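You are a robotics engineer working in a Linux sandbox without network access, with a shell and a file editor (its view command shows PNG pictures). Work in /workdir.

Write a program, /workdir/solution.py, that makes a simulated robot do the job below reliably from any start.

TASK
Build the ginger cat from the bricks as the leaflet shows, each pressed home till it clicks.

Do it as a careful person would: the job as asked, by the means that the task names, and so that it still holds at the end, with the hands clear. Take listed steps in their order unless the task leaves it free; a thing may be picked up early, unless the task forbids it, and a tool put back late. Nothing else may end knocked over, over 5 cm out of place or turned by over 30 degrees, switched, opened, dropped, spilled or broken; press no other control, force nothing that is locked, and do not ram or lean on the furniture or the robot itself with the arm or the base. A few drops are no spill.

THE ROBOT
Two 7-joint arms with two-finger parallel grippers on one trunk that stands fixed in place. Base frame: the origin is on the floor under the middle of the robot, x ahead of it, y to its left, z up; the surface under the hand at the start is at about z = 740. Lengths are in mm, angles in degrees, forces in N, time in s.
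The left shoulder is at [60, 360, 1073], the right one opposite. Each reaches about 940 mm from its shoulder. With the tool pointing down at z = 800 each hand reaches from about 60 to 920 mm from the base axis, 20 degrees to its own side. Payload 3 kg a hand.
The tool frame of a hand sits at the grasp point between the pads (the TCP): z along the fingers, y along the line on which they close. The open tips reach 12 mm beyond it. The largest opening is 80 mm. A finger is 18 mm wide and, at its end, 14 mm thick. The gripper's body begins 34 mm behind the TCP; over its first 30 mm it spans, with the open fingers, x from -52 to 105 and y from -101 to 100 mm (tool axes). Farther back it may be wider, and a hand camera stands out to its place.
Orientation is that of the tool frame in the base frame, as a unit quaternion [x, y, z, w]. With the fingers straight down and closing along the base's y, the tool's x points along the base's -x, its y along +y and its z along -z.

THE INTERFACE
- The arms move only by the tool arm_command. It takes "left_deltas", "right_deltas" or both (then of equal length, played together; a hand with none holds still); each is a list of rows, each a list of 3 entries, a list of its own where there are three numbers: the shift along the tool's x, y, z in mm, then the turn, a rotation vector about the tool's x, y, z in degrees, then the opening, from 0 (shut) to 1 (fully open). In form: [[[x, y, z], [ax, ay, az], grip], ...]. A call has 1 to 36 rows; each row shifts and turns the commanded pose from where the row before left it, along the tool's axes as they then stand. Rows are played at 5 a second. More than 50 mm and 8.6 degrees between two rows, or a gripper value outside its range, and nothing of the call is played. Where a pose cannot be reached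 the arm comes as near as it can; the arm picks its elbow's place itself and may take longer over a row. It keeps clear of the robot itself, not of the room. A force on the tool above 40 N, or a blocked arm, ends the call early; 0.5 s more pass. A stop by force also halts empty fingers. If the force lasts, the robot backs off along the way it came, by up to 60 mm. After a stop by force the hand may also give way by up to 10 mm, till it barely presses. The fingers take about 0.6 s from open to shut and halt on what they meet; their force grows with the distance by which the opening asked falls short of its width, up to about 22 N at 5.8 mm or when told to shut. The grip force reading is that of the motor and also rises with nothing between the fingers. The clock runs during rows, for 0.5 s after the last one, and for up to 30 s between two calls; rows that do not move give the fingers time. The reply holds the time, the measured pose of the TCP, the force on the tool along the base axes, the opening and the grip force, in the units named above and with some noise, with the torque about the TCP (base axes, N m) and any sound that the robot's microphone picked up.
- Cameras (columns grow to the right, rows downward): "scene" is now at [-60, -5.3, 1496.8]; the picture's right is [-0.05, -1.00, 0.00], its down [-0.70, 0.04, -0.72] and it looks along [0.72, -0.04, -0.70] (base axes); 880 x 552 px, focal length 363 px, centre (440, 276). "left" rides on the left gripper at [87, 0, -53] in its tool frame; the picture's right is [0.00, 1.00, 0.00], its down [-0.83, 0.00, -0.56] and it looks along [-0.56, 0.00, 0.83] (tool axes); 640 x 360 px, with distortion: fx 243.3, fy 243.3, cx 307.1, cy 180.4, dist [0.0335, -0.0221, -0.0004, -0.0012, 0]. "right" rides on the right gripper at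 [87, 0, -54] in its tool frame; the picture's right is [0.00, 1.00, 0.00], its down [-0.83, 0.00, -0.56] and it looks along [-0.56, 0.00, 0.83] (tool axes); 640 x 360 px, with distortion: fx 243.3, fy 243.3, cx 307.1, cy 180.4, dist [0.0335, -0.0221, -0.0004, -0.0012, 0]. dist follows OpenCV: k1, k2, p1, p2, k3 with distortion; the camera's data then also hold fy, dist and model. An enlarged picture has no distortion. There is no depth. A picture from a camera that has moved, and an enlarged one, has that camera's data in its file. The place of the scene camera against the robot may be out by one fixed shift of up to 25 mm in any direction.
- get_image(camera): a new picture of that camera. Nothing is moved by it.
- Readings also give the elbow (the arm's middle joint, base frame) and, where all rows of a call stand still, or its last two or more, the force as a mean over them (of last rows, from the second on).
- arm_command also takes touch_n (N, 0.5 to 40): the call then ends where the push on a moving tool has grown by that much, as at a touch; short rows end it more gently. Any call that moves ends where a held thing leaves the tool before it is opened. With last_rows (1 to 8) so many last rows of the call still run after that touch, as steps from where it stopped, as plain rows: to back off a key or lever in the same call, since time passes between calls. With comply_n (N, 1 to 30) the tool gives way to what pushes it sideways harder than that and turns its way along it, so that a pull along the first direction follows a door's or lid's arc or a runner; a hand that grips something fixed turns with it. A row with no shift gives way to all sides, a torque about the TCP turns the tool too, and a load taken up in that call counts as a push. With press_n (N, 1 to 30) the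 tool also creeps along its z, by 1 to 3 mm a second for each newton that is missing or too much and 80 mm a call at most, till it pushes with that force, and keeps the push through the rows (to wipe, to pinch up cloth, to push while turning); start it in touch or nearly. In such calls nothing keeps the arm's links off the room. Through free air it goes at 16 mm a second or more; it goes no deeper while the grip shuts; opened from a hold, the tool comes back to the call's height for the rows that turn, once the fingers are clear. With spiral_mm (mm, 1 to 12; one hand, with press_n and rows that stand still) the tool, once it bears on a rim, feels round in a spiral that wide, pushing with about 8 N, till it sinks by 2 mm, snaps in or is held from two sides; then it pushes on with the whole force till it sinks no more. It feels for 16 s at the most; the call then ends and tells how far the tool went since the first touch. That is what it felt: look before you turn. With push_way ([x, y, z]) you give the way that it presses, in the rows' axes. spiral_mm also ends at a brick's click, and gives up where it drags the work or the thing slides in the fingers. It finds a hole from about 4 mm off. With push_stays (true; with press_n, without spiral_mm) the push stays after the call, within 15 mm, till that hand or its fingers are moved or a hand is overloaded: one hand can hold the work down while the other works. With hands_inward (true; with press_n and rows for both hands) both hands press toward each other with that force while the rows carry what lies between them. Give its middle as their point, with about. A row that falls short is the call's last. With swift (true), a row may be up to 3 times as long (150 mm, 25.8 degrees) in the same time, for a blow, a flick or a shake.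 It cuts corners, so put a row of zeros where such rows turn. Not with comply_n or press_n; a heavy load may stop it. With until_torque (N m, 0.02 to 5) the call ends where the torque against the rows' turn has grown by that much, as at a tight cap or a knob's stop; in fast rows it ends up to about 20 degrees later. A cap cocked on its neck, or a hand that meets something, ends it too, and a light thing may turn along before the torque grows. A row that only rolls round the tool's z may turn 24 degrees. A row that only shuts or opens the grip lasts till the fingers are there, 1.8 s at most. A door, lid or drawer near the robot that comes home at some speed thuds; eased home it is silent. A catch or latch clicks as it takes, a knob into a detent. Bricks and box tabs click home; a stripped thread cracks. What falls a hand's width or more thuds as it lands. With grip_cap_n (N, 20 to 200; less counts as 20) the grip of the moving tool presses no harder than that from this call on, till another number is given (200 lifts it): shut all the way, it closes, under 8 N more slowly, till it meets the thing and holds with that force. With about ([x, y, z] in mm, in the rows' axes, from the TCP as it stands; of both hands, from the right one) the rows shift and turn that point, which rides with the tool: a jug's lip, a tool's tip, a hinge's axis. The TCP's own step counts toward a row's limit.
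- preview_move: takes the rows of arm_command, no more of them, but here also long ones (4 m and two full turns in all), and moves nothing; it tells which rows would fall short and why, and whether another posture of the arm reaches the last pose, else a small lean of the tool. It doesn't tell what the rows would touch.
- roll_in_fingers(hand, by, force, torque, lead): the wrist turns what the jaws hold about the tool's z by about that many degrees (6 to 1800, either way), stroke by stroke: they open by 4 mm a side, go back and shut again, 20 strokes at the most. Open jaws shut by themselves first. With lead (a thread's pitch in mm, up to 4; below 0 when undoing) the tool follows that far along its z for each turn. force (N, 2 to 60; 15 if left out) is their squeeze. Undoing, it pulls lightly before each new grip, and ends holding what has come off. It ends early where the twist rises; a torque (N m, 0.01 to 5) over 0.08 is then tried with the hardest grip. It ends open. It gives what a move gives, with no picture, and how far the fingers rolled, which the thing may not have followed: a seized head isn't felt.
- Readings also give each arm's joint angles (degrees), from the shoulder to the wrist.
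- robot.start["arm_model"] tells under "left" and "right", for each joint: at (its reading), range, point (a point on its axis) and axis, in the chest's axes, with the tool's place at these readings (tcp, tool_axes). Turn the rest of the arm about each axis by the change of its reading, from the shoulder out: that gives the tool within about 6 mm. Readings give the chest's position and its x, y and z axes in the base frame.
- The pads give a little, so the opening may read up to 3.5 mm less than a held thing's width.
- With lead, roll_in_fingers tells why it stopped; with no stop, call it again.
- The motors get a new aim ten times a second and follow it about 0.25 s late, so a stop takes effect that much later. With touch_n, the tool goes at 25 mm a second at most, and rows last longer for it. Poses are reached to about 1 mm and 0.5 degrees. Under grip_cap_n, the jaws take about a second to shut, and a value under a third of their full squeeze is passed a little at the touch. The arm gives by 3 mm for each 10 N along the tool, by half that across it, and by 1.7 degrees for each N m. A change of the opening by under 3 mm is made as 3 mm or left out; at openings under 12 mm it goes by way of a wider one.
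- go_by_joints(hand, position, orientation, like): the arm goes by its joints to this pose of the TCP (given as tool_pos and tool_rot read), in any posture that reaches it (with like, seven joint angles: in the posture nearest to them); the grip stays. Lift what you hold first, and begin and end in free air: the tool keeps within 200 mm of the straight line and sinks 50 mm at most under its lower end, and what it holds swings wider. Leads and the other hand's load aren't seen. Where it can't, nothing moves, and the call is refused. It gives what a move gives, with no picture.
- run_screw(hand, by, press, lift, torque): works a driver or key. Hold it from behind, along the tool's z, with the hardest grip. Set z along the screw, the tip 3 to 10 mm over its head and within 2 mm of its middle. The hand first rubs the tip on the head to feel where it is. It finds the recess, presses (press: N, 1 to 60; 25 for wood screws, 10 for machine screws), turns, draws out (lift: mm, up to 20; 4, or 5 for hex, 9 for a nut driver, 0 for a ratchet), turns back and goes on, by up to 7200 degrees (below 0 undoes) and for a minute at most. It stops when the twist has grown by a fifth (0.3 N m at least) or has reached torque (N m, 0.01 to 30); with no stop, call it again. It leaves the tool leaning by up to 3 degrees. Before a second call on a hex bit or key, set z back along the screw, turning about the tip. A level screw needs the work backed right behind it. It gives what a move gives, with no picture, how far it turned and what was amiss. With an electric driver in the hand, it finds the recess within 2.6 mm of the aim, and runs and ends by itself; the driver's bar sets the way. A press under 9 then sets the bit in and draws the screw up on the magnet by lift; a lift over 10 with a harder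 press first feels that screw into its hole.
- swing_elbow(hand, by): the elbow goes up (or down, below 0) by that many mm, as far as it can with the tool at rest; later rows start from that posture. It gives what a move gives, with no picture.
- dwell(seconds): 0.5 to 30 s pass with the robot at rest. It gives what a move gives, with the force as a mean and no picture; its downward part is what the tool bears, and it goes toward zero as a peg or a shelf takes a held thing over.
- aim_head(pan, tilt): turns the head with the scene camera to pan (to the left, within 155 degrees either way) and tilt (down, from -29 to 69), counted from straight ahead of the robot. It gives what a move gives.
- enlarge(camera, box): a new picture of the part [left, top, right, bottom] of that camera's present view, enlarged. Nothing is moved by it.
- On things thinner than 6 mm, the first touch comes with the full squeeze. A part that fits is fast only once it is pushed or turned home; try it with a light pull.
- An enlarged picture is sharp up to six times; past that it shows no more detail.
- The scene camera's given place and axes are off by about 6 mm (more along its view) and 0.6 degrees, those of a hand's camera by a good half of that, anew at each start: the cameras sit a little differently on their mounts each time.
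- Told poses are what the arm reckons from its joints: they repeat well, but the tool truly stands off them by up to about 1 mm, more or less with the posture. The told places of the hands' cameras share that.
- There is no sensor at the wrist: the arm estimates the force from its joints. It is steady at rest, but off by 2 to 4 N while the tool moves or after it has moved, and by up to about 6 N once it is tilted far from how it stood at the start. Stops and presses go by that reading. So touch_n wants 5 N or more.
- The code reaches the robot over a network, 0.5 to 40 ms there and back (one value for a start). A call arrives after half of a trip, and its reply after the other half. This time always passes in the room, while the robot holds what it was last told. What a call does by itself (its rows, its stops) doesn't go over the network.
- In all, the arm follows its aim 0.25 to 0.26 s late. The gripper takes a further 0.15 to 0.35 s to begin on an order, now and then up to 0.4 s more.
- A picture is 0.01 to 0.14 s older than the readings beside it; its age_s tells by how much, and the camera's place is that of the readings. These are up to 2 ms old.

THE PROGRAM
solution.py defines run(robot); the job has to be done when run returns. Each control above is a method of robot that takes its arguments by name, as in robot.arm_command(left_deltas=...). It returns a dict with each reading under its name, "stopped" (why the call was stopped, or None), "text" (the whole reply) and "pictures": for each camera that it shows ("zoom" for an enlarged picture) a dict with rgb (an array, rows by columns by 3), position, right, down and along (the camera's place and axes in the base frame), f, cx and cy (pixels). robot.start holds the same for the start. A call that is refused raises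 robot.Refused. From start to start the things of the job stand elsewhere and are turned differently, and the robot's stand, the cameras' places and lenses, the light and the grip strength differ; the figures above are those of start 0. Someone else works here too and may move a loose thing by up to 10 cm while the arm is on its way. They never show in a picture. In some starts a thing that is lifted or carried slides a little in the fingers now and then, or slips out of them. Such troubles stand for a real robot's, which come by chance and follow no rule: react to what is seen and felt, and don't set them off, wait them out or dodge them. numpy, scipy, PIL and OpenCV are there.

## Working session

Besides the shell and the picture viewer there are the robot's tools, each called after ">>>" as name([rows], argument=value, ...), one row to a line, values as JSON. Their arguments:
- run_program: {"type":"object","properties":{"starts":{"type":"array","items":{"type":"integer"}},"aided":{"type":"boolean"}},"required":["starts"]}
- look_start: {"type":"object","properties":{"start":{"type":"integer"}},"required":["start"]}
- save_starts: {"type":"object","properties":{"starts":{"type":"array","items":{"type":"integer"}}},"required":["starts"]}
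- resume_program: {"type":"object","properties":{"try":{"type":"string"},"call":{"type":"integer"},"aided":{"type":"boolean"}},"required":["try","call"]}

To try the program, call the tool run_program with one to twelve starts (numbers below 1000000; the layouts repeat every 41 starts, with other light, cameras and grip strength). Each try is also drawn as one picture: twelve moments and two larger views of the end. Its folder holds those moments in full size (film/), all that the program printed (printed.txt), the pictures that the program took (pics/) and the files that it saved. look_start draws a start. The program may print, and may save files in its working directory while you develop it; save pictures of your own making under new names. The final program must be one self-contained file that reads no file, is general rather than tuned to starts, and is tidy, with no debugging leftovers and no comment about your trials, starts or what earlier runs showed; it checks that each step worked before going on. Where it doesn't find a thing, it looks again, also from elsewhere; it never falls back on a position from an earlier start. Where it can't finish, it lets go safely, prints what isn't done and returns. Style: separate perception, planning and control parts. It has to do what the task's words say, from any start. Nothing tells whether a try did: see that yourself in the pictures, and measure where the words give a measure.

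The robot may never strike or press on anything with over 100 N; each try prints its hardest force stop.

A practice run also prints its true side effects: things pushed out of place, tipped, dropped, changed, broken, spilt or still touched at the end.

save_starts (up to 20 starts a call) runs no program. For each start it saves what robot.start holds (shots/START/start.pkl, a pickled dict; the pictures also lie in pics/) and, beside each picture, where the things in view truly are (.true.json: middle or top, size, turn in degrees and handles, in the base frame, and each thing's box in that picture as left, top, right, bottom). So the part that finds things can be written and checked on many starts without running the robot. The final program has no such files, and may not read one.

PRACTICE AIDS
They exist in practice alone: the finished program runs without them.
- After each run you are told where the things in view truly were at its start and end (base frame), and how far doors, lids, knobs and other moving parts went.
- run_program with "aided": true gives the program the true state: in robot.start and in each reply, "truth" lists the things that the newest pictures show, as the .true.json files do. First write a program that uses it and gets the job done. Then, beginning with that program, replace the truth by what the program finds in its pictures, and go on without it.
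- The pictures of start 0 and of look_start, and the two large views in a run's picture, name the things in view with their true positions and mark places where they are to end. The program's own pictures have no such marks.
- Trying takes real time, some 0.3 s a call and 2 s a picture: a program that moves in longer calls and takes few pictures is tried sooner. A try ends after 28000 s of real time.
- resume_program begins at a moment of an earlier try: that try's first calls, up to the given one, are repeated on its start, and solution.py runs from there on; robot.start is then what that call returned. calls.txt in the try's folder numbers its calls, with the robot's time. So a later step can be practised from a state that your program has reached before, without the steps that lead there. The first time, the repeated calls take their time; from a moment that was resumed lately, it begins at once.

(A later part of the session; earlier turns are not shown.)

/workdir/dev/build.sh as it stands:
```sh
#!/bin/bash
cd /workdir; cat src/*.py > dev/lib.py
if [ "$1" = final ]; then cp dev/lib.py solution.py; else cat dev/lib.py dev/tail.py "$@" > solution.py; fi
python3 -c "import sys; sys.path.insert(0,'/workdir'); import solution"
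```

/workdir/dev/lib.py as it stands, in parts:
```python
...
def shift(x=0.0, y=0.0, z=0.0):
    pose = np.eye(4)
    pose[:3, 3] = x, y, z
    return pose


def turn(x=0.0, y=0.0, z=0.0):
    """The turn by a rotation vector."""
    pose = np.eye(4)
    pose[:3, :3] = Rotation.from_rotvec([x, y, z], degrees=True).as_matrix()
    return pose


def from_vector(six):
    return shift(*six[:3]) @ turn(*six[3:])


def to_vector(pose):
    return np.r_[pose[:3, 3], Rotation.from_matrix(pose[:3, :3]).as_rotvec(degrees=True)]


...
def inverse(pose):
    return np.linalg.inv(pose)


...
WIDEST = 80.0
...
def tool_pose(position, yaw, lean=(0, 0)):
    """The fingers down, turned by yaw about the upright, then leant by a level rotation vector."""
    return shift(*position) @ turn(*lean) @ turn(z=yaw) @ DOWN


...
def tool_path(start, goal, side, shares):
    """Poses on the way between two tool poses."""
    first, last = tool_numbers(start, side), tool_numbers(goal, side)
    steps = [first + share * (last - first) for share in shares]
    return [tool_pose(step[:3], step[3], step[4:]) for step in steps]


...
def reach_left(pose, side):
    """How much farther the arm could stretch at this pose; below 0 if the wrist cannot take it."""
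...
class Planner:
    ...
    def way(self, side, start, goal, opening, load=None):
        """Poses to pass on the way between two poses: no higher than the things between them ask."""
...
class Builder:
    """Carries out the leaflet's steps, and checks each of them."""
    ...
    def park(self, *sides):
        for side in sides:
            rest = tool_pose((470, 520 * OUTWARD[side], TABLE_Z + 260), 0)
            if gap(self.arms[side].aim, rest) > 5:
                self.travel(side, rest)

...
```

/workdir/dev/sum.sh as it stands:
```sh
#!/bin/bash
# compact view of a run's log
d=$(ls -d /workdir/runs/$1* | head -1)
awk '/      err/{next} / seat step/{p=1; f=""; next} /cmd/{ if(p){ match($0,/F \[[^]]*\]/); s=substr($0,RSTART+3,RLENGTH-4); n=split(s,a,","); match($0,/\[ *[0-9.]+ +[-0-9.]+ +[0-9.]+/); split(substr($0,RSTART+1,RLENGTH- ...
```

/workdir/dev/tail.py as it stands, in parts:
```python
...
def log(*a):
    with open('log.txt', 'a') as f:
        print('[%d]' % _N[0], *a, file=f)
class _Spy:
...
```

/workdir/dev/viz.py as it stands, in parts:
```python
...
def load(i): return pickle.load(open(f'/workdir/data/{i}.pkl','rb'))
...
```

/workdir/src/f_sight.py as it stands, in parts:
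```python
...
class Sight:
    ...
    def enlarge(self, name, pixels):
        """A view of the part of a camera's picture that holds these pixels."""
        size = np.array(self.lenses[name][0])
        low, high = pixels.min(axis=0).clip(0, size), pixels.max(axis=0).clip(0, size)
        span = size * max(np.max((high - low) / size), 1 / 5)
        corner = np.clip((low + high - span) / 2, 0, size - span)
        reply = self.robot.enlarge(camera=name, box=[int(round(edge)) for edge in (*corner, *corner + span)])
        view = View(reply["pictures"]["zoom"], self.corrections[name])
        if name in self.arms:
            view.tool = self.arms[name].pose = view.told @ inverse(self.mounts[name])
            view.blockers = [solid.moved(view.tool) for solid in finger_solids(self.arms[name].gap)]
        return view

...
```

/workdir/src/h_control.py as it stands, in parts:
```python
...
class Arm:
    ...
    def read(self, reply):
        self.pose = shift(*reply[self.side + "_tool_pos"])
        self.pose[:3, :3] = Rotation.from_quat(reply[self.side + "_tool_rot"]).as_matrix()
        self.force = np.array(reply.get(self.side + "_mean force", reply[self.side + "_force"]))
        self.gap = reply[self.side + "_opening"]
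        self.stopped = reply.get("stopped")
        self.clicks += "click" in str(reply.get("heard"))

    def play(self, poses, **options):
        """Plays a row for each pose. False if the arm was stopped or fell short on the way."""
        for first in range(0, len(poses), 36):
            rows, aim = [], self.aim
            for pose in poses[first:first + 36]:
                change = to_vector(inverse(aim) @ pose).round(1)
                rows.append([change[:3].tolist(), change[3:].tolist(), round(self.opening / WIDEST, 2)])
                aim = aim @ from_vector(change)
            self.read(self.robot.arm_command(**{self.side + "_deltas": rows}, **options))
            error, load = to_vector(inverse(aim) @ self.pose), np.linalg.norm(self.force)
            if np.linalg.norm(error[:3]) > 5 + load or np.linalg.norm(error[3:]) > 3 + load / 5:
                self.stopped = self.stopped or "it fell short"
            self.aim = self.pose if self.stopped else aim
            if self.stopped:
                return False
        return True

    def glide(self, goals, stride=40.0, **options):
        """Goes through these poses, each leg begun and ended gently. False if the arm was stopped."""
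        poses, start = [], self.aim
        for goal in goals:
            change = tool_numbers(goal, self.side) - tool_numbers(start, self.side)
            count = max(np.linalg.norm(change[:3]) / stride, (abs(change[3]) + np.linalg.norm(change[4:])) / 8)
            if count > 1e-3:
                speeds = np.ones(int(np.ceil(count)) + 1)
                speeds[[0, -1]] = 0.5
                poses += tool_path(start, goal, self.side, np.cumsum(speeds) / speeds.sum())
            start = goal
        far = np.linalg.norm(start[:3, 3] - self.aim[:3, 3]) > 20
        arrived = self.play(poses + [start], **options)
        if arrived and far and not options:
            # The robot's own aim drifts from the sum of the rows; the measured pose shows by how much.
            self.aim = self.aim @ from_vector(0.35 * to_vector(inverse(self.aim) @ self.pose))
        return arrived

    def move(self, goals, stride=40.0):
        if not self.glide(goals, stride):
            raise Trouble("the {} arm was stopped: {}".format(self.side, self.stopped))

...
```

```bash
cd /workdir; dev/sum.sh 018_start2 170 | grep -v "read_hold\|look_at_piece" | awk '/white 2x4/{p=1} p' | head -120; grep -n "pop" runs/018*/log.txt | cut -c1-220
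```

```text
[281] carry <carry <white 2x4 brick [726.01 177.24 740. 88.92 -0. -0. ] 0.82> <grasp left [ 726.01 177.24 753.6 -181.08 0. 0. ] open 76 cost 6.4> end [ 665.75 61.17 753.9
[284] set_down <carry <white 2x4 brick [726.01 177.24 740. 88.92 -0. -0. ] 0.82> <grasp left [ 726.01 177.24 753.6 -181.08 0. 0. ] open 76 cost 6.4> end [ 665.75 61.17 75
[291] add <add <white 2x4 brick [665.71 61.4 740. 89.02 0. -0. ] 0.84> <grasp right [665.71 61.4 758.9 89.02 0. -0. ] open 44 cost 0.7> end None>
[296] seat hold [ 0.39 0.79 18.65 0.21 0.1 -0.24] base moved [-0.28 0.08 0.02 0. -0. 0.21] rel [ 0.58 -70.49 12.83 0.18 0.19 -0.22]
[298] seat hold [ 0.42 0.77 18.68 0.24 -0.05 -0.36] base moved [ 0.09 -0.2 -0.23 0. -0. -0.04] rel [-0.81 1.17 12.35 0.36 -0.41 -0.12]
 forces 4@851.8 12@848.7* 2@848.7
[301] press -> 3.099999999999909
[304] rise_on_seat -> 0.2518320708130659
[306] add <add <brown 1x2 brick [ 708.49 -270.77 740. 7.42 0. -0. ] 0.85> <grasp right [ 708.49 -270.77 758.9 7.42 0. -0. ] open 44 cost 1.3> end None>
[311] seat hold [-0.78 0.78 19.11 0. -0.24 0.01] base moved [-0.21 -0.1 0.45 0. -0. 0.12] rel [ -1.15 -70.09 10.81 0.02 -0.28 -0.33]
[313] seat hold [-0.69 0.85 19.09 -0.07 -0.45 -0.05] base moved [ 0.22 -0.64 0.19 0. -0. -0.4 ] rel [-0.85 0.58 11.43 0.15 -0.5 0.62]
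 forces 4@845.2 6@842.1* 2@842.1
[316] press -> 3.1000000000000227
[319] rise_on_seat -> -0.01707136595302927
[322] carry <carry <orange 2x2 brick [864.71 184.53 740. 67.94 0. 0. ] 0.79> <grasp left [863.92 184.85 755.51 -22.06 -5.63 -13.9 ] open 44 cost 10.7> end [694.96 76.49 7
[325] set_down <carry <orange 2x2 brick [864.71 184.53 740. 67.94 0. 0. ] 0.79> <grasp left [863.92 184.85 755.51 -22.06 -5.63 -13.9 ] open 44 cost 10.7> end [694.96 76.4
[332] add <add <orange 2x2 brick [695.98 76.87 740. 68.16 0. -0. ] 0.81> <grasp right [695.98 76.87 758.9 68.16 0. -0. ] open 44 cost 0.2> end None>
[337] seat hold [ 0.45 0.92 18.73 0.16 -0.17 0.13] base moved [-0.02 -0.16 0.01 0. -0. -0.03] rel [ 0.56 -69.64 12.25 0.09 -0.02 -0.04]
[339] seat hold [ 0.63 0.91 18.65 0.19 -0.24 0.08] base moved [ 0.11 0.12 0.11 0. -0. -0. ] rel [-0.4 0.75 11.35 0.14 -0.14 -0.07]
 forces 5@871.8 17@871.7 4@871.8
[342] press -> 0.09999999999990905
[344] seat hold [ 0.73 0.89 18.6 0.18 -0.3 0.12] base moved [-0.4 -0.61 0.07 0. -0. -0.06] rel [ 0.24 1.35 12.09 0.09 -0.15 0.01]
[347] press -> 0.10000000000002274
[349] seat hold [ 0.73 0.95 18.53 0.2 -0.33 0.3 ] base moved [-0.79 -0.56 -0.13 0. -0. -0.05] rel [ 0.06 0.98 12.28 -0.08 -0.19 0.04]
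[351] cmd r 10 t693 [ 746.4 -113.5 867.4 95.19 0.36 -0.8 ] F [0.51, 1.0, 17.2] o 31.0 21.1 click
[352] press -> 3.2000000000000455
[355] rise_on_seat -> None
[357] add <add <orange 1x2 brick [597.4 20.79 740. 23.11 0. -0. ] 0.80> <grasp right [597.4 20.79 758.9 23.11 0. -0. ] open 44 cost 0.9> end None>
[362] seat hold [-0.79 0.82 19.08 -0. -0.29 -0.01] base moved [-0.24 -0.26 -0.16 0. -0. 0.15] rel [ -0.85 -69.22 11.89 0.1 -0.49 -0.25]
[364] seat hold [-0.31 0.87 18.87 -0.04 -0.57 -0.07] base moved [ 0.49 -0.62 0.95 0. -0. -0.5 ] rel [-0.61 0.74 11.52 0.11 -0.19 0.71]
 forces 0@864.5 6@861.2* 2@861.2
[367] press -> 3.2999999999999545
[370] rise_on_seat -> -0.00850415762636203
[372] add <add <green 1x2 brick [634.9 166.49 740. 10.66 0. -0. ] 0.89> <grasp right [638.34 167.14 758.9 10.66 0. -0. ] open 44 cost 1.2> end None>
[377] seat hold [ 3.88 0.93 18.85 -0.07 -0.31 -0.11] base moved [-0.36 -0.03 -0.57 0. -0. -0.18] rel [ -2.18 -69.34 12.25 0.19 -0.36 0.29]
[379] seat hold [ 4.53 0.81 18.67 -0.14 -0.38 -0.2 ] base moved [ 0.48 -0.75 0.89 0. 0. -0.23] rel [-4.39 1.69 10.55 0.15 0.06 0.61]
 forces 4@870.8 6@867.8* 4@867.8
[382] press -> 3.0
[385] rise_on_seat -> -0.0938629732887648
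[387] add <add <green 1x2 brick [576.34 150.61 740. 16.2 0. -0. ] 0.85> <grasp right [572.98 149.63 758.9 16.2 0. -0. ] open 44 cost 1.1> end None>
[392] seat hold [-4.16 0.85 19.26 -0.12 -0.37 -0.14] base moved [-0.03 0.42 -0.32 0. -0. 0.3 ] rel [ 1.88 -71.64 11.87 0.27 -0.67 -0.43]
[394] seat hold [-3.63 0.83 19. -0.19 -0.5 -0.34] base moved [ 0.14 0. 0.03 0. -0. 0.04] rel [ 3.27 0.06 11.98 0.3 -0.25 -0.4 ]
 forces 4@871.8 12@871.7 1@871.8
[397] press -> 0.09999999999990905
[399] seat hold [-3.51 0.84 18.95 -0.19 -0.51 -0.35] base moved [-1.21 -0.92 0.11 0. 0. -0.03] rel [ 2.83 1.43 12.29 0.09 0.04 0.03]
[402] press -> 0.10000000000002274
[404] seat hold [-3.52 0.82 18.97 -0.19 -0.56 -0.37] base moved [-1.42 -0.83 -0.07 0. 0. -0.02] rel [ 3.11 1.63 12.24 0.23 0.12 0.05]
[407] press -> 0.10000000000002274
[409] seat hold [-3.5 0.87 18.95 -0.06 -0.68 -0.27] base moved [-2.03 -2.4 0.08 0. -0. -0.2 ] rel [ 3.21 3.49 11.66 -0.21 -0.08 0.1 ]
[412] press -> 0.10000000000002274
[414] seat hold [-3.57 0.87 18.98 -0.04 -0.61 -0.27] base moved [-1.75 -1.02 0.02 0. -0. 0.04] rel [ 3.15 1.05 11.89 0.23 0.23 0.03]
[414] TROUBLE the green 1x2 brick does not go on its studs
[414] recover None
[414] empty_hand
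[415] set_down <carry <green 1x2 brick [ 744.66 -134.72 860.96 -85.06 -0.89 -0.04] 0.00> <grasp right [ 745. -138.5 879.8 94.94 0.89 0.12] open 44 cost 1.1> end [ 741.06 
[419] seek [ 740.75 -208.83 740.3 ]
[423] follow_base scene [ 0. 0. 0. -0. -0. -0.]
[430] survey 5 leaflet [ 983.07 -229.13 740. 2.11 -0. -0. ] 
[432] add <add <green 1x2 brick [ 740.43 -208.36 740. 95.34 0. -0. ] 0.86> <grasp right [ 740.76 -211.84 758.9 95.34 0. -0. ] open 44 cost 0.9> end None>
[437] seat hold [-4.38 0.86 19.48 -0.11 -0.48 -0.13] base moved [-0.22 0.47 -0.49 0. -0. -0.08] rel [ 2.27 -70.16 11.35 0.22 -0.49 -0.09]
[439] seat hold [-3.86 0.84 19.25 -0.14 -0.81 -0.33] base moved [-0.14 -0.32 0.42 0. -0. 0.06] rel [ 3.02 0.54 11.42 0.3 -0.27 -0.06]
 forces 6@871.8 12@871.8 2@871.9
[442] press -> 0.0
[444] seat hold [-3.74 0.8 19.24 -0.21 -0.93 -0.42] base moved [-1.78 -0.68 0.17 0. -0. -0.11] rel [ 3.41 1.76 12.4 0.41 -0.37 0.09]
[447] press -> 0.1999999999999318
[449] seat hold [-3.94 0.81 19.36 -0.14 -1.05 -0.39] base moved [-2.41 -1.66 -0.12 0. -0. 0.12] rel [ 3.26 2.49 12.34 0.24 -0.09 -0.11]
[452] press -> 0.20000000000004547
[454] seat hold [-3.82 0.89 19.24 -0.03 -1.01 -0.26] base moved [-2.68 -2.42 -0.19 0. -0. -0.3 ] rel [ 3.89 3.25 12.46 -0.01 0.03 0.1 ]
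[457] press -> 0.10000000000002274
[459] seat hold [-3.86 0.83 19.3 -0.03 -1.04 -0.32] base moved [-3.27 -1.29 0.2 0. -0. 0.15] rel [ 4.38 1.79 12.42 0.08 0.01 -0.04]
[459] TROUBLE the green 1x2 brick does not go on its studs
[459] recover None
[459] empty_hand
[460] set_down <carry <green 1x2 brick [ 737.96 -126.77 861.47 -85.22 -1.07 -0.36] 0.00> <grasp right [ 738.4 -130.6 880.3 94.78 1.04 0.45] open 44 cost 0.9> end [ 741.05
[464] seek [ 740.75 -208.83 740.3 ]
[468] follow_base scene [-0. 0. 0. 0. -0. 0.]
[475] survey 5 leaflet [ 983.06 -229.13 740. 2.11 -0. -0. ] 
[477] add <add <green 1x2 brick [ 740.98 -208.53 740. 94.7 0. -0. ] 0.86> <grasp right [ 741.27 -212.01 758.9 94.7 0. -0. ] open 44 cost 0.9> end None>
[482] seat hold [-3.75 0.89 19.24 -0.01 -0.29 -0.08] base moved [ 0.06 -0.11 0.1 0. -0. 0.02] rel [ 1.99 -69.85 11.89 0.03 -0.49 -0.16]
[484] seat hold [-3.17 0.86 18.99 -0.05 -0.49 -0.25] base moved [ 0.06 0.1 -0.29 0. -0. 0. ] rel [ 3.28 0.41 12.15 0.53 -0.23 -0.04]
 forces 4@871.5 12@871.4 2@871.6
[487] press -> 0.10000000000002274
[489] seat hold [-3.22 0.87 19.04 -0.02 -0.51 -0.25] base moved [-2. -1.72 0.07 0. -0. -0.19] rel [ 4.19 2.64 12.1 0.32 0.29 0.15]
[491] cmd r 8 t945 [ 733. -123.6 867.4 94.78 1.06 -0.2 ] F [0.26, 1.72, 10.19] o 31.0 21.1 click
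[492] press -> 3.0
[495] rise_on_seat -> None
[498] carry <carry <white 1x2 brick [675.01 147.21 740. 2.32 0. -0. ] 0.80> <grasp left [675.01 147.21 753.6 -87.68 -0. -0. ] open 28 cost 1.6> end [650.75 136.17 753.9 -
[501] set_down <carry <white 1x2 brick [675.01 147.21 740. 2.32 0. -0. ] 0.80> <grasp left [675.01 147.21 753.6 -87.68 -0. -0. ] open 28 cost 1.6> end [650.75 136.17 753.
[508] add <add <white 1x2 brick [651.32 137.05 740. 2.02 0. 0. ] 0.82> <grasp right [651.32 137.05 758.9 2.02 0. -0. ] open 44 cost 1.4> end None>
[513] seat hold [-0.03 0.89 19.25 -0. -0.17 -0.03] base moved [-0.19 0.08 0.44 0. -0. 0.26] rel [ -0.7 -69.52 11.81 0.19 -0.29 -0.02]
[515] seat hold [ 0.18 0.85 19.17 0. -0.31 -0.09] base moved [ 0.34 -0.62 0.22 0. -0. -0.29] rel [-0.8 1.59 11.92 0.27 -0.46 0.29]
 forces 4@883.7 6@881.1* 1@881.1
[518] press -> 2.6000000000000227
[521] rise_on_seat -> None
[524] carry <carry <orange 2x4 plate [778.92 281.08 740. 97.87 -0. -0. ] 0.81> <grasp left [778.92 281.08 753.6 -82.13 -0. -0. ] open 44 cost 3.2> end [635.75 151.17 753.
[527] set_down <carry <orange 2x4 plate [778.92 281.08 740. 97.87 -0. -0. ] 0.81> <grasp left [778.92 281.08 753.6 -82.13 -0. -0. ] open 44 cost 3.2> end [635.75 151.17 7
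[534] add <add <orange 2x4 plate [636.02 152.02 740. 97.7 0. -0. ] 0.86> <grasp right [636.02 152.02 753.6 97.7 0. -0. ] open 44 cost 0.9> end None>
[539] seat hold [ 0.08 0.85 13.01 0.13 0.08 -0.15] base moved [ 0.15 -0.01 -0.44 0. 0. -0.1 ] rel [ -0.04 -70.34 13.08 0.33 0.18 -0.07]
[541] seat hold [ 0.3 0.83 12.88 0.09 0.16 -0.34] base moved [-0.3 -0.16 -0.31 0. -0. -0.02] rel [ 0.05 0.72 11.8 0.21 -0.15 0.03]
 forces 6@885.2* 26@884.9 4@885.
[544] press -> 0.3000000000000682
[547] rise_on_seat -> 4.932598802365419
[547] press_on_top step17 orange 2x4 plate
[551] press -> 1.2000000000000455
[555] carry <carry <orange 2x2 slope [782.5 197.9 740. 74.57 0. -0. ] 0.77> <grasp left [782.5 197.9 753.6 74.57 0. -0. ] open 44 cost 3.2> end [650.75 136.17 753.9 44.57
[558] set_down <carry <orange 2x2 slope [782.5 197.9 740. 74.57 0. -0. ] 0.77> <grasp left [782.5 197.9 753.6 74.57 0. -0. ] open 44 cost 3.2> end [650.75 136.17 753.9 44
[565] add <add <orange 2x2 slope [650.13 135.79 740. 44.78 0. -0. ] 0.86> <grasp right [650.13 135.79 758.9 224.78 0. -0. ] open 44 cost 4.1> end None>
[570] seat hold [-1.37 0.87 19.25 -0.01 -0.27 0. ] base moved [-0.67 -0.03 -1.79 0. 0. -0.57] rel [ -0.73 -70. 13.9 0.28 -0.26 0.85]
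[573] follow_base right [ 0. 0. 0. -0. -0. -0.]
[573] TROUBLE the cat is not where it was
[573] recover None
[573] empty_hand
[574] set_down <carry <orange 2x2 slope [731.6 -77.95 884.7 -85.54 -0.16 0.01] 0.00> <grasp right [731.6 -78. 903.6 94.46 0.16 0.01] open 44 cost 4.1> end [620.75 -73.83 
[578] seek [620.75 -73.83 740.3 ]
[582] follow_base scene [ 0. 0. 0. -0. -0. -0.]
[589] survey 2 leaflet [ 983.06 -229.15 740. 2.1 -0. -0. ] 
[591] add <add <orange 2x2 slope [ 621.82 -72.3 740. -145.52 -0. 0. ] 0.85> <grasp right [621.82 -72.3 758.9 34.48 -0. -0. ] open 44 cost 0.6> end None>
[596] seat hold [ 0.72 0.8 18.76 -0.26 -0.28 -0.21] base moved [ 0.35 -0.13 0.48 0. 0. 0.29] rel [ -0.26 -70.31 11.86 0.18 -0.37 -0.29]
[599] follow_base right [ 0. 0. 0. -0. 0. -0.]
[599] TROUBLE the cat is not where it was
runs/018_start2/log.txt:879:[411]    cmd r 8 t811 [ 743.7  -136.7   871.3    94.94    0.89    0.12] F [0.69, 0.29, 14.7] o 31.0 20.9   pop
```

```bash
cd /workdir; grep -v "      err\|read_hold\|seat hold\|TRIAL\|SLIP" runs/019_start3/log.txt | sed -E 's/ +/ /g' | cut -c1-230 | tail -75; cat runs/019_start3/printed.txt
```

```text
[290] cmd r 3 t509 [ 769.9 -121.9 780.7 -23.77 0. 0. ] F [1.07, -0.38, 1.85] o 43.9 0.1 
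[291] cmd r 6 t510 [ 769. -121.8 850.6 -23.77 0. 0. ] F [-0.4, -1.0, -2.2] o 43.9 0.1 
[291] seek [ 769.4 -122.07 740.53]
[292] cmd r 8 t513 [ 769.7 -122.6 850.3 18.3 -0.15 0.21] F [-0.4, 0.0, -1.3] o 79.9 0.0 
[294] read_stray -> <orange 2x2 brick [ 790.91 -116.43 762.89 -23.25 -0.46 -0.9 ] 0.51>
[294] CHECKPOINT advance 2
[295] cmd r 24 t519 [747.8 -97.8 821.1 156.65 -13.11 -30.16] F [0.7, -0.2, 1.1] o 43.9 0.1 
[296] read_stray -> <orange 2x2 brick [886.47 -51.34 754.22 -30.68 -51.79 -4.45] 0.60>
[296] look_at_piece -> <orange 2x2 brick [886.47 -51.34 754.22 -30.68 -51.79 -4.45] 0.60>
[296] CHECKPOINT advance 2
[297] cmd r 26 t530 [ 470. -520. 1000.4 -0.11 0. 0.23] F [0.2, 1.5, 0.0] o 43.9 0.1 
[298] cmd l 15 t534 [759.7 168.2 823.8 13.21 0.04 -0.34] F [-0.3, -1.4, -0.6] o 44.2 0.0 
[299] look_at_piece -> <orange 2x2 brick [760.61 169.4 740. 13.47 0. 0. ] 0.86>
[299] carry <carry <orange 2x2 brick [760.61 169.4 740. 13.47 0. 0. ] 0.86> <grasp left [760.61 169.4 753.6 13.47 0. -0. ] open 44 cost 3.2> end [589.47 102.82 753.9 13.47 0. -0. ]>
[300] cmd l 3 t535 [759.9 169. 790.7 13.21 0.04 -0.34] F [-0.4, -1.5, -0.1] o 44.2 0.0 
[301] cmd l 10 t538 [760.3 168.7 754.1 13.21 0.09 0.24] F [0.2, -1.3, -0.5] o 44.2 0.0 {'touch_n': 9.0} 
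[302] cmd l 3 t539 [760.3 168.7 754.1 13.21 0.09 0.24] F [0.2, -1.23, -0.51] o 31.0 34.2 
[302] set_down <carry <orange 2x2 brick [760.61 169.4 740. 13.47 0. 0. ] 0.86> <grasp left [760.61 169.4 753.6 13.47 0. -0. ] open 44 cost 3.2> end [589.47 102.82 753.9 13.47 0. -0. ]>
[303] cmd l 15 t543 [589.7 102.7 786.4 13.44 0.1 0.13] F [-0.6, 0.1, -0.5] o 31.0 33.6 
[304] cmd l 9 t545 [589.8 101.9 754.8 13.44 0.1 0.13] F [0.5, -1.3, -0.9] o 31.0 34.1 {'touch_n': 6.0} 
[305] cmd l 3 t547 [589.8 101.9 754.9 13.44 0.1 0.13] F [0.54, -1.31, -0.83] o 43.9 0.1 
[306] cmd l 6 t548 [588.7 103. 824.7 13.44 0.1 0.13] F [-0.7, -1.0, -0.1] o 43.9 0.1 
[306] CHECKPOINT advance 2
[307] cmd l 14 t556 [469.9 520.3 999.7 -0.23 -0.23 0. ] F [-0.1, -1.1, -1.2] o 43.9 0.1 
[308] cmd r 19 t560 [589.5 102.3 829.5 103.49 0.09 -0.07] F [-0.7, -0.4, 1.0] o 43.9 0.0 
[309] look_at_piece -> <orange 2x2 brick [590.47 101.14 740. 13.59 0. 0. ] 0.87>
[309] add <add <orange 2x2 brick [590.47 101.14 740. 13.59 0. 0. ] 0.87> <grasp right [590.47 101.14 758.9 103.59 0. -0. ] open 44 cost 1.1> end None>
[310] cmd r 3 t561 [590.8 101.1 794.7 103.49 0.09 -0.07] F [-1.0, -1.4, 1.8] o 43.9 0.1 
[311] cmd r 10 t564 [590.7 101. 758.8 103.4 0.09 -0.07] F [-0.2, -0.4, 2.4] o 43.9 0.0 {'touch_n': 9.0} 
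[312] cmd r 3 t565 [590.7 101. 758.8 103.4 0.09 -0.07] F [-0.12, -0.38, 2.37] o 31.0 33.7 
[313] cmd r 11 t568 [621.7 -24.9 799.3 67.41 -0.13 0.19] F [0.4, 0.8, -0.2] o 31.0 34.3 
[315] follow_base right [ 0. 0. 0. 0. -0. 0.]
[315] TROUBLE the cat is not where it was
[315] recover None
[315] empty_hand
[316] cmd r 3 t569 [621.7 -24.7 799.4 67.41 -0.13 0.19] F [0.44, 0.8, -0.16] o 31.0 33.8 
[316] set_down <carry <orange 2x2 brick [ 621.64 -24.74 780.5 -112.59 0.19 -0.13] 0.00> <grasp right [621.7 -24.7 799.4 67.41 -0.13 0.19] open 44 cost 1.1> end [574.47 -47.18 759.2 67.41 0. -0. ]>
[317] cmd r 6 t571 [574.3 -47. 791.6 67.57 0. 0. ] F [0.4, -0.7, 1.2] o 31.0 33.8 
[318] cmd r 9 t574 [574.9 -47.2 759.1 67.41 0. 0. ] F [1.2, -2.0, 0.4] o 31.0 33.9 {'touch_n': 6.0} 
[319] cmd r 3 t575 [574.9 -47.2 759.1 67.41 0. 0. ] F [1.22, -1.99, 0.44] o 43.9 0.0 
[320] cmd r 6 t577 [574.4 -47.4 828.9 67.41 0. 0. ] F [0.9, -0.2, -0.9] o 43.9 0.1 
[320] seek [574.47 -47.18 740.3 ]
[321] cmd r 7 t579 [574.5 -47. 850. 31.47 0.17 -0.19] F [0.1, 0.0, -1.3] o 79.9 0.1 
[323] cmd r 15 t583 [ 468.6 -519.7 999.7 -0.11 -0. -0.11] F [0.3, 2.5, 0.9] o 79.9 0.0 
[324] follow_base scene [ 33.61 104.62 0. 0. -0. -1.3 ]
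[331] survey 18 leaflet [899.94 46.86 740. -18.65 -0. 0. ] 
 <orange 2x2 brick [1008.41 -218.28 767.12 95. 3.64 -8.15] 0.51>
 <orange 2x2 brick [886.47 -51.34 754.22 -30.68 -51.79 -4.45] 0.60>
 <orange 2x2 slope [705.84 299.95 740. 65.88 0. -0. ] 0.73>
 <orange 2x4 plate [783.5 269.83 740. 95.6 0. -0. ] 0.76>
 <green 1x2 brick [600.01 216.97 740. 22.15 0. -0. ] 0.76>
 <white 2x4 brick [696.53 193.44 740. 90.39 0. -0. ] 0.73>
 <orange 1x2 brick [760.9 94.74 740. 1.12 0. -0. ] 0.73>
 <orange 2x2 brick [574.93 -46.16 740. 67.48 0. -0. ] 0.79>
 <orange 2x3 brick [709.72 75.71 740. 89.94 0. -0. ] 0.80>
 <green 1x2 brick [642.46 48.58 740. 161.32 -0. 0. ] 0.76>
 <white 1x2 brick [636.51 183.65 740. 1.08 0. 0. ] 0.80>
 <brown 1x2 brick [ 631.53 -275.34 740. 32.64 0. -0. ] 0.73>
 <red 2x2 plate [ 779.68 -375.01 740. 15.08 -0. 0. ] 0.72>
 <orange 2x2 slope [ 868.88 -482.28 740. 67.97 -0. -0. ] 0.64>
 <orange 2x2 tile [ 637.12 -412.94 740. 75.37 0. -0. ] 0.86>
 <brown 2x2 brick [ 811.45 -279.92 740. 11.91 -0. 0. ] 0.68>
 <orange 2x6 brick [ 878.32 -341.63 740. 74.26 -0. -0. ] 0.74>
 <white 2x2 brick [ 715.04 -390.74 740. 14.05 0. -0. ] 0.69>
[331] CHECKPOINT advance 2
[332] cmd r 26 t600 [ 877.7 -341.7 831.1 163.99 -6.86 -23.88] F [0.3, -0.4, 1.3] o 28.1 0.1 
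[333] look_at_piece -> <orange 2x6 brick [ 878.65 -340.56 740. 74.53 0. -0. ] 0.82>
[333] push <push <orange 2x6 brick [ 878.65 -340.56 740. 74.53 0. -0. ] 0.82> <grasp right [ 907.49 -348.54 767.44 164.53 -6.67 -24.09] open 0 cost 12.9> end [ 878.57 -340.54 767.44 164.53 -6.67 -24.09]>
[334] cmd r 3 t602 [ 891.9 -345. 799.9 164.45 -6.66 -24.05] F [-0.6, 1.1, -0.2] o 0.0 25.6 
[335] cmd r 10 t605 [ 907.6 -348.5 767.1 164.45 -6.66 -24.05] F [-1.7, 0.0, 0.5] o 0.0 26.1 {'touch_n': 9.0} 
[336] cmd r 9 t607 [ 879.1 -340.4 767. 164.45 -6.68 -24.16] F [0.6, 0.4, 0.8] o 0.0 25.9 {'touch_n': 9.0} 
[337] cmd r 8 t609 [ 853.8 -333.5 831.3 164.45 -6.68 -24.16] F [0.4, -0.2, -0.4] o 0.0 26.0 
[337] seek [ 849.74 -332.55 740. ]
[338] cmd r 26 t615 [ 850.4 -332.8 849.8 1.95 -0.12 0.11] F [0.0, 1.1, 0.4] o 79.9 0.0 
[340] cmd r 14 t619 [ 470.1 -520.7 999.6 0.34 0.11 0. ] F [0.5, 0.3, -0.6] o 79.9 0.1 
Not done: 18 pieces, from the orange 2x2 brick of step 3 on; the cat is not where it was.
```

```bash
cd /workdir; for r in runs/019_*; do echo $r; cat $r/printed.txt; grep -n "fell short\|TROUBLE\|REFUSED" $r/log.txt | cut -c1-200 | head -20; done; grep -n -B14 -A12 "fell short" runs/019_start3/log.txt | grep -v "   err" | sed -E 's/ +/ /g' | cut -c1-330 | head -70
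```

```text
runs/019_start1
Not done: 18 pieces, from the orange 2x2 brick of step 3 on; the cat is not where it was.
276:[129] TROUBLE the cat is not where it was
386:[174] TROUBLE the cat is not where it was
440:[195] TROUBLE the cat is not where it was
494:[216] TROUBLE the cat is not where it was
548:[237] TROUBLE the cat is not where it was
602:[258] TROUBLE the cat is not where it was
656:[279] TROUBLE the cat is not where it was
710:[300] TROUBLE the cat is not where it was
764:[321] TROUBLE the cat is not where it was
818:[342] TROUBLE the cat is not where it was
runs/019_start2
Not done: 18 pieces, from the orange 2x2 brick of step 3 on; the orange 2x2 brick is no longer there.
208:[99] TROUBLE the cat is not where it was
318:[147] TROUBLE the cat is not where it was
393:[182] TROUBLE the orange 2x2 brick is no longer there [ 755.46 -184.25  765.21]
436:[205] TROUBLE the orange 2x2 brick is no longer there [525.85 -79.31 765.79]
479:[228] TROUBLE the orange 2x2 brick is no longer there [527.59 -82.42 769.96]
524:[253] TROUBLE the orange 2x2 brick is no longer there [530.08 -84.41 771.23]
543:[266] TROUBLE the orange 2x2 brick is no longer there [505.     1.88 755.2 ]
594:[297] TROUBLE the orange 2x2 brick is no longer there [ 543.55 -266.47  758.52]
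648:[329] TROUBLE the right arm was stopped: it fell short
678:[340] TROUBLE the orange 2x2 brick is no longer there [ 511.63 -336.26  755.17]
runs/019_start3
Not done: 18 pieces, from the orange 2x2 brick of step 3 on; the cat is not where it was.
222:[105] TROUBLE the cat is not where it was
367:[168] TROUBLE the cat is not where it was
415:[188] TROUBLE the right arm was stopped: it fell short
483:[218] TROUBLE the cat is not where it was
541:[244] TROUBLE the cat is not where it was
609:[279] TROUBLE the fingers missed the orange 2x2 brick [861.9  -48.   762.16]
684:[315] TROUBLE the cat is not where it was
runs/019_start41
EXC RuntimeError('no')
401- <red 2x2 plate [ 779.65 -375.01 740. 15.14 -0. 0. ] 0.72>
402- <orange 2x2 slope [ 868.85 -482.17 740. 68.29 -0. 0. ] 0.70>
403- <orange 2x2 tile [ 637.09 -412.94 740. 75.38 0. -0. ] 0.86>
404- <brown 2x2 brick [ 811.42 -279.92 740. 11.92 -0. 0. ] 0.71>
405- <orange 2x6 brick [ 878.47 -341.69 740. 74.33 -0. 0. ] 0.74>
406- <white 2x2 brick [ 714.92 -390.76 740. 13.78 0. -0. ] 0.69>
407-[185] CHECKPOINT advance 2
408-[186] cmd r 16 t313 [467.9 -12.2 826.3 2.76 1.51 -33.93] F [-0.2, -1.6, 0.1] o 54.8 0.0 
410-[187] read_stray -> <orange 2x2 brick [ 676.5 -40.85 791.8 -157.41 3.72 4.73] 0.56>
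411-[187] look_at_piece -> <orange 2x2 brick [ 676.5 -40.85 791.8 -157.41 3.72 4.73] 0.56>
412-[187] carry <carry <orange 2x2 brick [ 676.5 -40.85 791.8 -157.41 3.72 4.73] 0.56> <grasp right [672.38 -32.56 790.98 -67.41 -31.39 -13.06] open 45 cost 237.8> end [699.36 -58.58 785.57 -67.41 63.71 26.51]>
413-[188] cmd r 16 t317 [583.7 -14.4 823.1 -37.5 -17.61 -21.64] F [-1.7, -0.8, 0.7] o 44.6 0.0 
415:[188] TROUBLE the right arm was stopped: it fell short
416-[188] recover None
417-[189] cmd r 16 t321 [ 469.6 -520.2 999. -0.11 0.34 -0.34] F [-1.2, 1.0, -0.2] o 44.6 0.1 
419-[190] follow_base scene [-0. 0. 0. -0. 0. -0.]
420-[197] survey 18 leaflet [898.29 47.29 740. -19.07 -0. 0. ] 
421- <orange 2x2 brick [ 676.5 -40.85 791.8 -157.41 3.72 4.73] 0.56>
422- <orange 2x2 slope [705.82 299.97 740. 65.77 0. -0. ] 0.71>
423- <orange 2x4 plate [783.5 269.83 740. 95.63 0. -0. ] 0.77>
424- <green 1x2 brick [600.02 216.91 740. 21.63 0. -0. ] 0.77>
425- <white 2x4 brick [696.5 193.43 740. 90.3 0. -0. ] 0.74>
426- <orange 1x2 brick [760.93 94.76 740. 1.32 0. -0. ] 0.73>
427- <orange 2x2 brick [761.18 170.15 740. 13.78 0. 0. ] 0.77>
```

```bash
cd /workdir; sed -n 630,700p runs/019_start2/log.txt | grep -v "   err\|^    <" | sed -E 's/ +/ /g' | cut -c1-300; sed -n 408,420p runs/019_start3/log.txt | cut -c1-250; python3 - <<'E'
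import pickle
s=pickle.load(open('/workdir/shots/0/start.pkl','rb'))
print([k for k in s])
print(s['arm_model'])
E
```

```text
[319] seek [ 650.43 -169.07 740. ]
[320] cmd r 13 t484 [ 650.5 -169.1 849.4 17.83 -0.24 0.08] F [-0.4, -1.0, 1.7] o 80.0 0.0 
[322] read_stray -> None
[323] cmd r 13 t488 [ 650.7 -169.4 849.9 98.11 -0.17 0.15] F [-1.1, 0.5, 1.2] o 80.0 0.1 
[325] read_stray -> None
[326] read_stray -> <orange 2x2 brick [ 526.26 -251.35 756.64 166.43 -57.02 -5.58] 0.52>
[326] CHECKPOINT advance 2
[327] cmd r 7 t492 [ 525.5 -298.4 827.6 88.5 25.9 -0.58] F [-0.4, -0.9, 0.6] o 46.0 0.2 
[328] read_stray -> <orange 2x2 brick [ 511.63 -336.26 755.17 92.04 -45.49 0.91] 0.57>
[328] look_at_piece -> <orange 2x2 brick [ 511.63 -336.26 755.17 92.04 -45.49 0.91] 0.57>
[328] carry <carry <orange 2x2 brick [ 511.63 -336.26 755.17 92.04 -45.49 0.91] 0.57> <grasp right [ 511.49 -320.64 764.19 -89.16 -15. -0.22] open 44 cost 20.0> end [ 650.38 -402. 759.09 -89.16 40. 0.59]>
[329] cmd r 30 t499 [ 512.4 -311.4 802.6 -75.95 -11.53 -0.03] F [0.3, 1.3, 0.2] o 43.0 0.0 
[329] TROUBLE the right arm was stopped: it fell short
[329] recover None
[330] cmd r 13 t502 [ 470.3 -520.1 1000.5 -0.23 0. 0. ] F [-0.3, 1.4, 1.9] o 43.0 0.0 
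[331] follow_base scene [-0. 0. 0. -0. -0. -0.]
[338] survey 19 leaflet [ 983.22 -229.04 740. 2.18 -0. -0. ] 
[338] CHECKPOINT advance 2
[339] cmd r 16 t514 [ 511.2 -303.2 830.6 -89.35 -15.03 -0.17] F [-0.9, 1.1, 2.5] o 43.0 0.1 
[340] read_stray -> None
[340] look_at_piece -> None
[340] TROUBLE the orange 2x2 brick is no longer there [ 511.63 -336.26 755.17]
[341] cmd r 16 t518 [ 469.8 -519.4 1000.1 -0.11 -0.23 0. ] F [-0.6, 0.2, 0.9] o 43.0 0.1 
[186]    cmd r 16 t313 [467.9  -12.2  826.3    2.76   1.51 -33.93] F [-0.2, -1.6, 0.1] o 54.8 0.0   
[186]       err [ 0.15  0.24 -0.16] [0.15 0.03 0.03]
[187]   read_stray -> <orange 2x2 brick [ 676.5   -40.85  791.8  -157.41    3.72    4.73] 0.56>
[187]   look_at_piece -> <orange 2x2 brick [ 676.5   -40.85  791.8  -157.41    3.72    4.73] 0.56>
[187] carry <carry <orange 2x2 brick [ 676.5   -40.85  791.8  -157.41    3.72    4.73] 0.56> <grasp right [672.38 -32.56 790.98 -67.41 -31.39 -13.06] open 45 cost 237.8> end [699.36 -58.58 785.57 -67.41  63.71  26.51]>
[188]    cmd r 16 t317 [583.7  -14.4  823.1  -37.5  -17.61 -21.64] F [-1.7, -0.8, 0.7] o 44.6 0.0   
[188]       err [-80.94  -0.42   2.27] [-14.64   5.77 -25.88]
[188] TROUBLE the right arm was stopped: it fell short
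[188] recover None
[189]    cmd r 16 t321 [ 469.6  -520.2   999.     -0.11    0.34   -0.34] F [-1.2, 1.0, -0.2] o 44.6 0.1   
[189]       err [-0.4 -0.2 -1. ] [-0.34 -0.34  0.11]
[190]   follow_base scene [-0.  0.  0. -0.  0. -0.]
[197] survey 18 leaflet [898.29  47.29 740.   -19.07  -0.     0.  ] 
['stopped', 'text', 'clock', 'left_tool_pos', 'left_tool_rot', 'left_force', 'left_ft_torque', 'left_opening', 'left_grip_force', 'left_joint angles', 'left_elbow', 'right_tool_pos', 'right_tool_rot', 'right_force', 'right_ft_torque', 'right_opening', 'right_grip_force', 'right_joint angles', 'right_elbow', 'chest position', 'chest axes', 'head pan, tilt', 'pictures', 'arm_model']
{'left': {'at': [7.45, 2.26, 2.96, 115.02, -0.05, 62.77, 10.32], 'range': [[-164.0, 164.0], [-99.0, 99.0], [-164.0, 164.0], [6.0, 174.0], [-164.0, 164.0], [-33.0, 179.0], [-209.0, 119.0]], 'point': [[60.0, 360.0, 0.0], [60.0, 360.0, 0.0], [72.3, 358.4, 315.8], [153.4, 343.5, 312.5], [526.2, 274.8, 209.9], [526.2, 274.8, 209.9], [612.7, 258.8, 102.8]], 'axis': [[0.0, 0.0, -1.0], [0.1297, 0.9916, 0.0], [-0.039, 0.0051, -0.9992], [0.1806, 0.9836, -0.002], [-0.874, 0.1615, 0.4583], [0.181, 0.9835, -0.0013], [0.0011, 0.0011, 1.0]], 'slides': [False, False, False, False, False, False, False], 'tcp': [612.6, 258.6, 2.8], 'tool_axes': [[-1.0, 0.0019, 0.0011], [0.0019, 1.0, -0.0011], [-0.0011, -0.0011, -1.0]]}, 'right': {'at': [8.41, 15.82, 4.8, 111.92, -1.65, 52.3, 14.06], 'range': [[-164.0, 164.0], [-99.0, 99.0], [-164.0, 164.0], [6.0, 174.0], [-164.0, 164.0], [-33.0, 179.0], [-209.0, 119.0]], 'point': [[60.0, -360.0, 0.0], [60.0, -360.0, 0.0], [145.2, -347.4, 304.0], [222.5, -329.0, 281.6], [566.8, -245.4, 112.1], [566.8, -245.4, 112.1], [652.2, -224.0, 5.2]], 'axis': [[0.0, 0.0, 1.0], [-0.1462, 0.9893, 0.0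], [0.2698, 0.0399, 0.9621], [-0.2254, 0.974, 0.0228], [0.7678, 0.192, -0.6113], [-0.2426, 0.9701, 0.0], [0.0003, 0.0001, -1.0]], 'slides': [False, False, False, False, False, False, False], 'tcp': [652.2, -224.0, -94.8], 'tool_axes': [[-1.0, 0.0004, -0.0003], [0.0004, 1.0, 0.0001], [0.0003, 0.0001, -1.0]]}}
```

```bash
cd /workdir; grep -l preview dev/*.py runs/*/calls.txt runs/*/printed.txt 2>/dev/null; cat dev/x1.py | head -60; grep -rh -i "fall short\|would" runs/*/printed.txt runs/*/log.txt 2>/dev/null | cut -c1-500 | head
```

```text
runs/003_start0/calls.txt
runs/003_start1/calls.txt
runs/003_start2/calls.txt
runs/003_start3/calls.txt
runs/003_start4/calls.txt
runs/003_start7/calls.txt

_press = Builder.press
def _p(self, step, hold):
    c = _press(self, step, hold)
    try: self.sight.look_at_seat(step, hold)
    except Trouble: pass
    return c
Builder.press = _p
[865, -340, 760] right hand would fall short: row 10 (row 10: the arm is stretched; short by 7.0 mm and 0.0 degrees; no clear posture reaches the last pose from here; it does with the tool turned by [0.0, -30.0, 0.0] degrees about the base axes)
[880, -340, 760] right hand would fall short: row 11 (row 11: the arm is stretched; short by 24.0 mm and 0.0 degrees; no clear posture reaches the last pose from here; it does with the tool turned by [0.0, -30.0, 0.0] degrees about the base axes)
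[865, -340, 760] right hand would fall short: row 11 (row 11: the arm is stretched; short by 7.0 mm and 0.0 degrees; no clear posture reaches the last pose from here; it does with the tool turned by [0.0, -30.0, 0.0] degrees about the base axes)
[880, -340, 760] right hand would fall short: row 11 (row 11: the arm is stretched; short by 22.0 mm and 0.0 degrees; no clear posture reaches the last pose from here; it does with the tool turned by [0.0, -30.0, 0.0] degrees about the base axes)
[865, -340, 760] right hand would fall short: row 10 (row 10: the arm is stretched; short by 6.0 mm and 0.0 degrees; no clear posture reaches the last pose from here; it does with the tool turned by [0.0, -30.0, 0.0] degrees about the base axes)
[880, -340, 760] right hand would fall short: row 11 (row 11: the arm is stretched; short by 23.0 mm and 0.0 degrees; no clear posture reaches the last pose from here; it does with the tool turned by [0.0, -30.0, 0.0] degrees about the base axes)
[865, -340, 760] right hand would fall short: row 11 (row 11: the arm is stretched; short by 6.0 mm and 0.0 degrees; no clear posture reaches the last pose from here; it does with the tool turned by [0.0, -30.0, 0.0] degrees about the base axes)
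[880, -340, 760] right hand would fall short: row 11 (row 11: the arm is stretched; short by 22.0 mm and 0.0 degrees; no clear posture reaches the last pose from here; it does with the tool turned by [0.0, -30.0, 0.0] degrees about the base axes)
[865, -340, 760] right hand would fall short: row 11 (row 11: the arm is stretched; short by 7.0 mm and 0.0 degrees; no clear posture reaches the last pose from here; it does with the tool turned by [0.0, -30.0, 0.0] degrees about the base axes)
[880, -340, 760] right hand would fall short: row 11 (row 11: the arm is stretched; short by 23.0 mm and 0.0 degrees; no clear posture reaches the last pose from here; it does with the tool turned by [0.0, -30.0, 0.0] degrees about the base axes)
```

```bash
cd /workdir; python3 - <<'E'
import re
p='src/f_sight.py'; s=open(p).read()
s=s.replace("""            view.tool = self.arms[name].pose = view.told @ inverse(self.mounts[name])
""","""            self.arms[name].read(reply)
            view.tool = self.arms[name].pose
""")
open(p,'w').write(s)
p='src/h_control.py'; s=open(p).read()
old=s[s.index("    def play(self"):s.index("    def glide(")]
new='''    def rows(self, poses):
        """The argument that takes this arm through these poses, and the aim that it ends with."""
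        rows, aim = [], self.aim
        for pose in poses:
            change = to_vector(inverse(aim) @ pose).round(1)
            rows.append([change[:3].tolist(), change[3:].tolist(), round(self.opening / WIDEST, 2)])
            aim = aim @ from_vector(change)
        return {self.side + "_deltas": rows}, aim

    def reaches(self, goals):
        """Whether the robot's preview lets the arm go through these poses."""
        shares = np.linspace(0, 1, 36 // len(goals) + 1)[1:]
        legs = zip([self.aim] + goals, goals)
        rows, _ = self.rows([pose for start, goal in legs for pose in tool_path(start, goal, self.side, shares)])
        return "fall short" not in self.robot.preview_move(**rows)["text"]

    def play(self, poses, **options):
        """Plays a row for each pose. False if the arm was stopped or fell short on the way."""
        for first in range(0, len(poses), 36):
            rows, aim = self.rows(poses[first:first + 36])
            self.read(self.robot.arm_command(**rows, **options))
            error, load = to_vector(inverse(aim) @ self.pose), np.linalg.norm(self.force)
            if np.linalg.norm(error[:3]) > 5 + load or np.linalg.norm(error[3:]) > 3 + load / 5:
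                self.stopped = self.stopped or "it fell short"
            self.aim = self.pose if self.stopped else aim
            if self.stopped:
                return False
        return True

'''
s=s.replace(old,new); open(p,'w').write(s)
E
cat > dev/x7.py <<'E'

def run(robot):
    import time
    r = robot.enlarge(camera='right', box=[100, 50, 420, 230]); print([k for k in r]); print(r['text'][:600])
    b = Builder(_Spy(robot)); b.park('left', 'right'); arm = b.arms['right']
    arm.move([tool_pose((620, -250, 900), 20)])
    first = True; t0 = time.time(); n = 0
    for rad in (540, 650, 760):
        for pitch in (-42, -26, 25, 40, 58, 80):
            line = ''
            for tw in range(-105, 211, 22):
                T = tool_pose((60 + rad, -360, 772), tw) @ turn(y=pitch)
                rows, _ = arm.rows(tool_path(arm.aim, shift(z=60) @ T, 'right', np.linspace(0, 1, 9)[1:]) + [T])
                t = robot.preview_move(**rows)['text']; n += 1
                if first: print(t); first = False
                ok = 'fall short' not in t; mine = reach_left(T, 'right') > 6
                line += {(1, 1): 'o', (0, 0): '.', (1, 0): '+', (0, 1): 'X'}[(int(ok), int(mine))]
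                if not ok and mine: log(rad, pitch, tw, t)
            print(rad, pitch, line)
    print(n, time.time() - t0)
E
dev/build.sh dev/x7.py
```

```text
(no output)
```

>>> run_program(starts=[0])

```text
start 0: the program ran to its end; ended at 11 s after 274 calls; force stops 0; side effects: none; picture: runs/020_start0/film.png
truly, at the start (base frame, mm): green base plate middle [766.0, -110.0, 745.0], turned -93.0 degrees; white two-by-two brick middle [625.0, -206.0, 752.0], turned 93.0 degrees; white two-by-two brick middle [712.0, -402.0, 752.0], turned -93.0 degrees; orange two-by-two brick middle [605.0, -432.0, 752.0], turned -69.0 degrees; orange two-by-two brick middle [791.0, 29.0, 752.0], turned -58.0 degrees; orange two-by-six brick middle [792.0, -345.0, 752.0], turned 94.0 degrees; orange two-by-three brick middle [614.0, -19.0, 752.0], turned -99.0 degrees; brown two-by-two brick middle [755.0, -244.0, 752.0], turned -88.0 degrees; white two-by-two brick middle [663.0, -317.0, 752.0], turned 100.0 degrees; orange two-by-two building tile middle [616.0, -367.0, 743.0], turned 84.0 degrees; red two-by-two building plate middle [609.0, -265.0, 745.0], turned -78.0 degrees; brown one-by-two brick middle [575.0, -167.0, 752.0], turned -76.0 degrees; white two-by-four brick middle [719.0, 178.0, 752.0], turned -78.0 degrees; orange one-by-two brick middle [698.0, 24.0, 752.0], turned -101.0 degrees; orange two-by-two brick middle [795.0, 118.0, 752.0], turned 87.0 degrees; green one-by-two brick middle [606.0, 118.0, 752.0], turned -82.0 degrees
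truly, at the end (base frame, mm): green base plate middle [766.0, -110.0, 745.0], turned -93.0 degrees; white two-by-two brick middle [625.0, -206.0, 752.0], turned 93.0 degrees; white two-by-two brick middle [712.0, -402.0, 752.0], turned -93.0 degrees; orange two-by-two brick middle [605.0, -432.0, 752.0], turned -69.0 degrees; orange two-by-two brick middle [791.0, 29.0, 752.0], turned -58.0 degrees; orange two-by-six brick middle [792.0, -345.0, 752.0], turned 94.0 degrees; orange two-by-three brick middle [614.0, -19.0, 752.0], turned -99.0 degrees; brown two-by-two brick middle [755.0, -244.0, 752.0], turned -88.0 degrees; white two-by-two brick middle [663.0, -317.0, 752.0], turned 100.0 degrees; orange two-by-two building tile middle [616.0, -367.0, 743.0], turned 84.0 degrees; red two-by-two building plate middle [609.0, -265.0, 745.0], turned -78.0 degrees; brown one-by-two brick middle [575.0, -167.0, 752.0], turned -76.0 degrees; white two-by-four brick middle [719.0, 178.0, 752.0], turned -78.0 degrees; orange one-by-two brick middle [698.0, 24.0, 752.0], turned -101.0 degrees; orange two-by-two brick middle [795.0, 118.0, 752.0], turned 87.0 degrees; green one-by-two brick middle [606.0, 118.0, 752.0], turned -82.0 degrees
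['stopped', 'text', '2.01 times; it has an f, cx and cy of its own', 'pictures']
2.01 times; it has an f, cx and cy of its own
every row is in reach
540 -42 +ooooooooooooo+
540 -26 +ooooooooooooo+
540 25 +ooooooooooooo+
540 40 +ooooooooooooo+
540 58 +ooooooooooo+.+
540 80 +ooo...oooo++..
650 -42 +ooooooooooo+.+
650 -26 +ooooooooooooo+
650 25 +ooooooooooooo+
650 40 +ooo++oooooooo+
650 58 +oo.....oooo+.+
650 80 +o......ooo++..
760 -42 .ooooooooo.....
760 -26 +ooooooooo.....
760 25 +o......oooooo+
760 40 +o.......ooooo+
760 58 +........ooo+++
760 80 +.........o++.+
270 103.31487894058228
```

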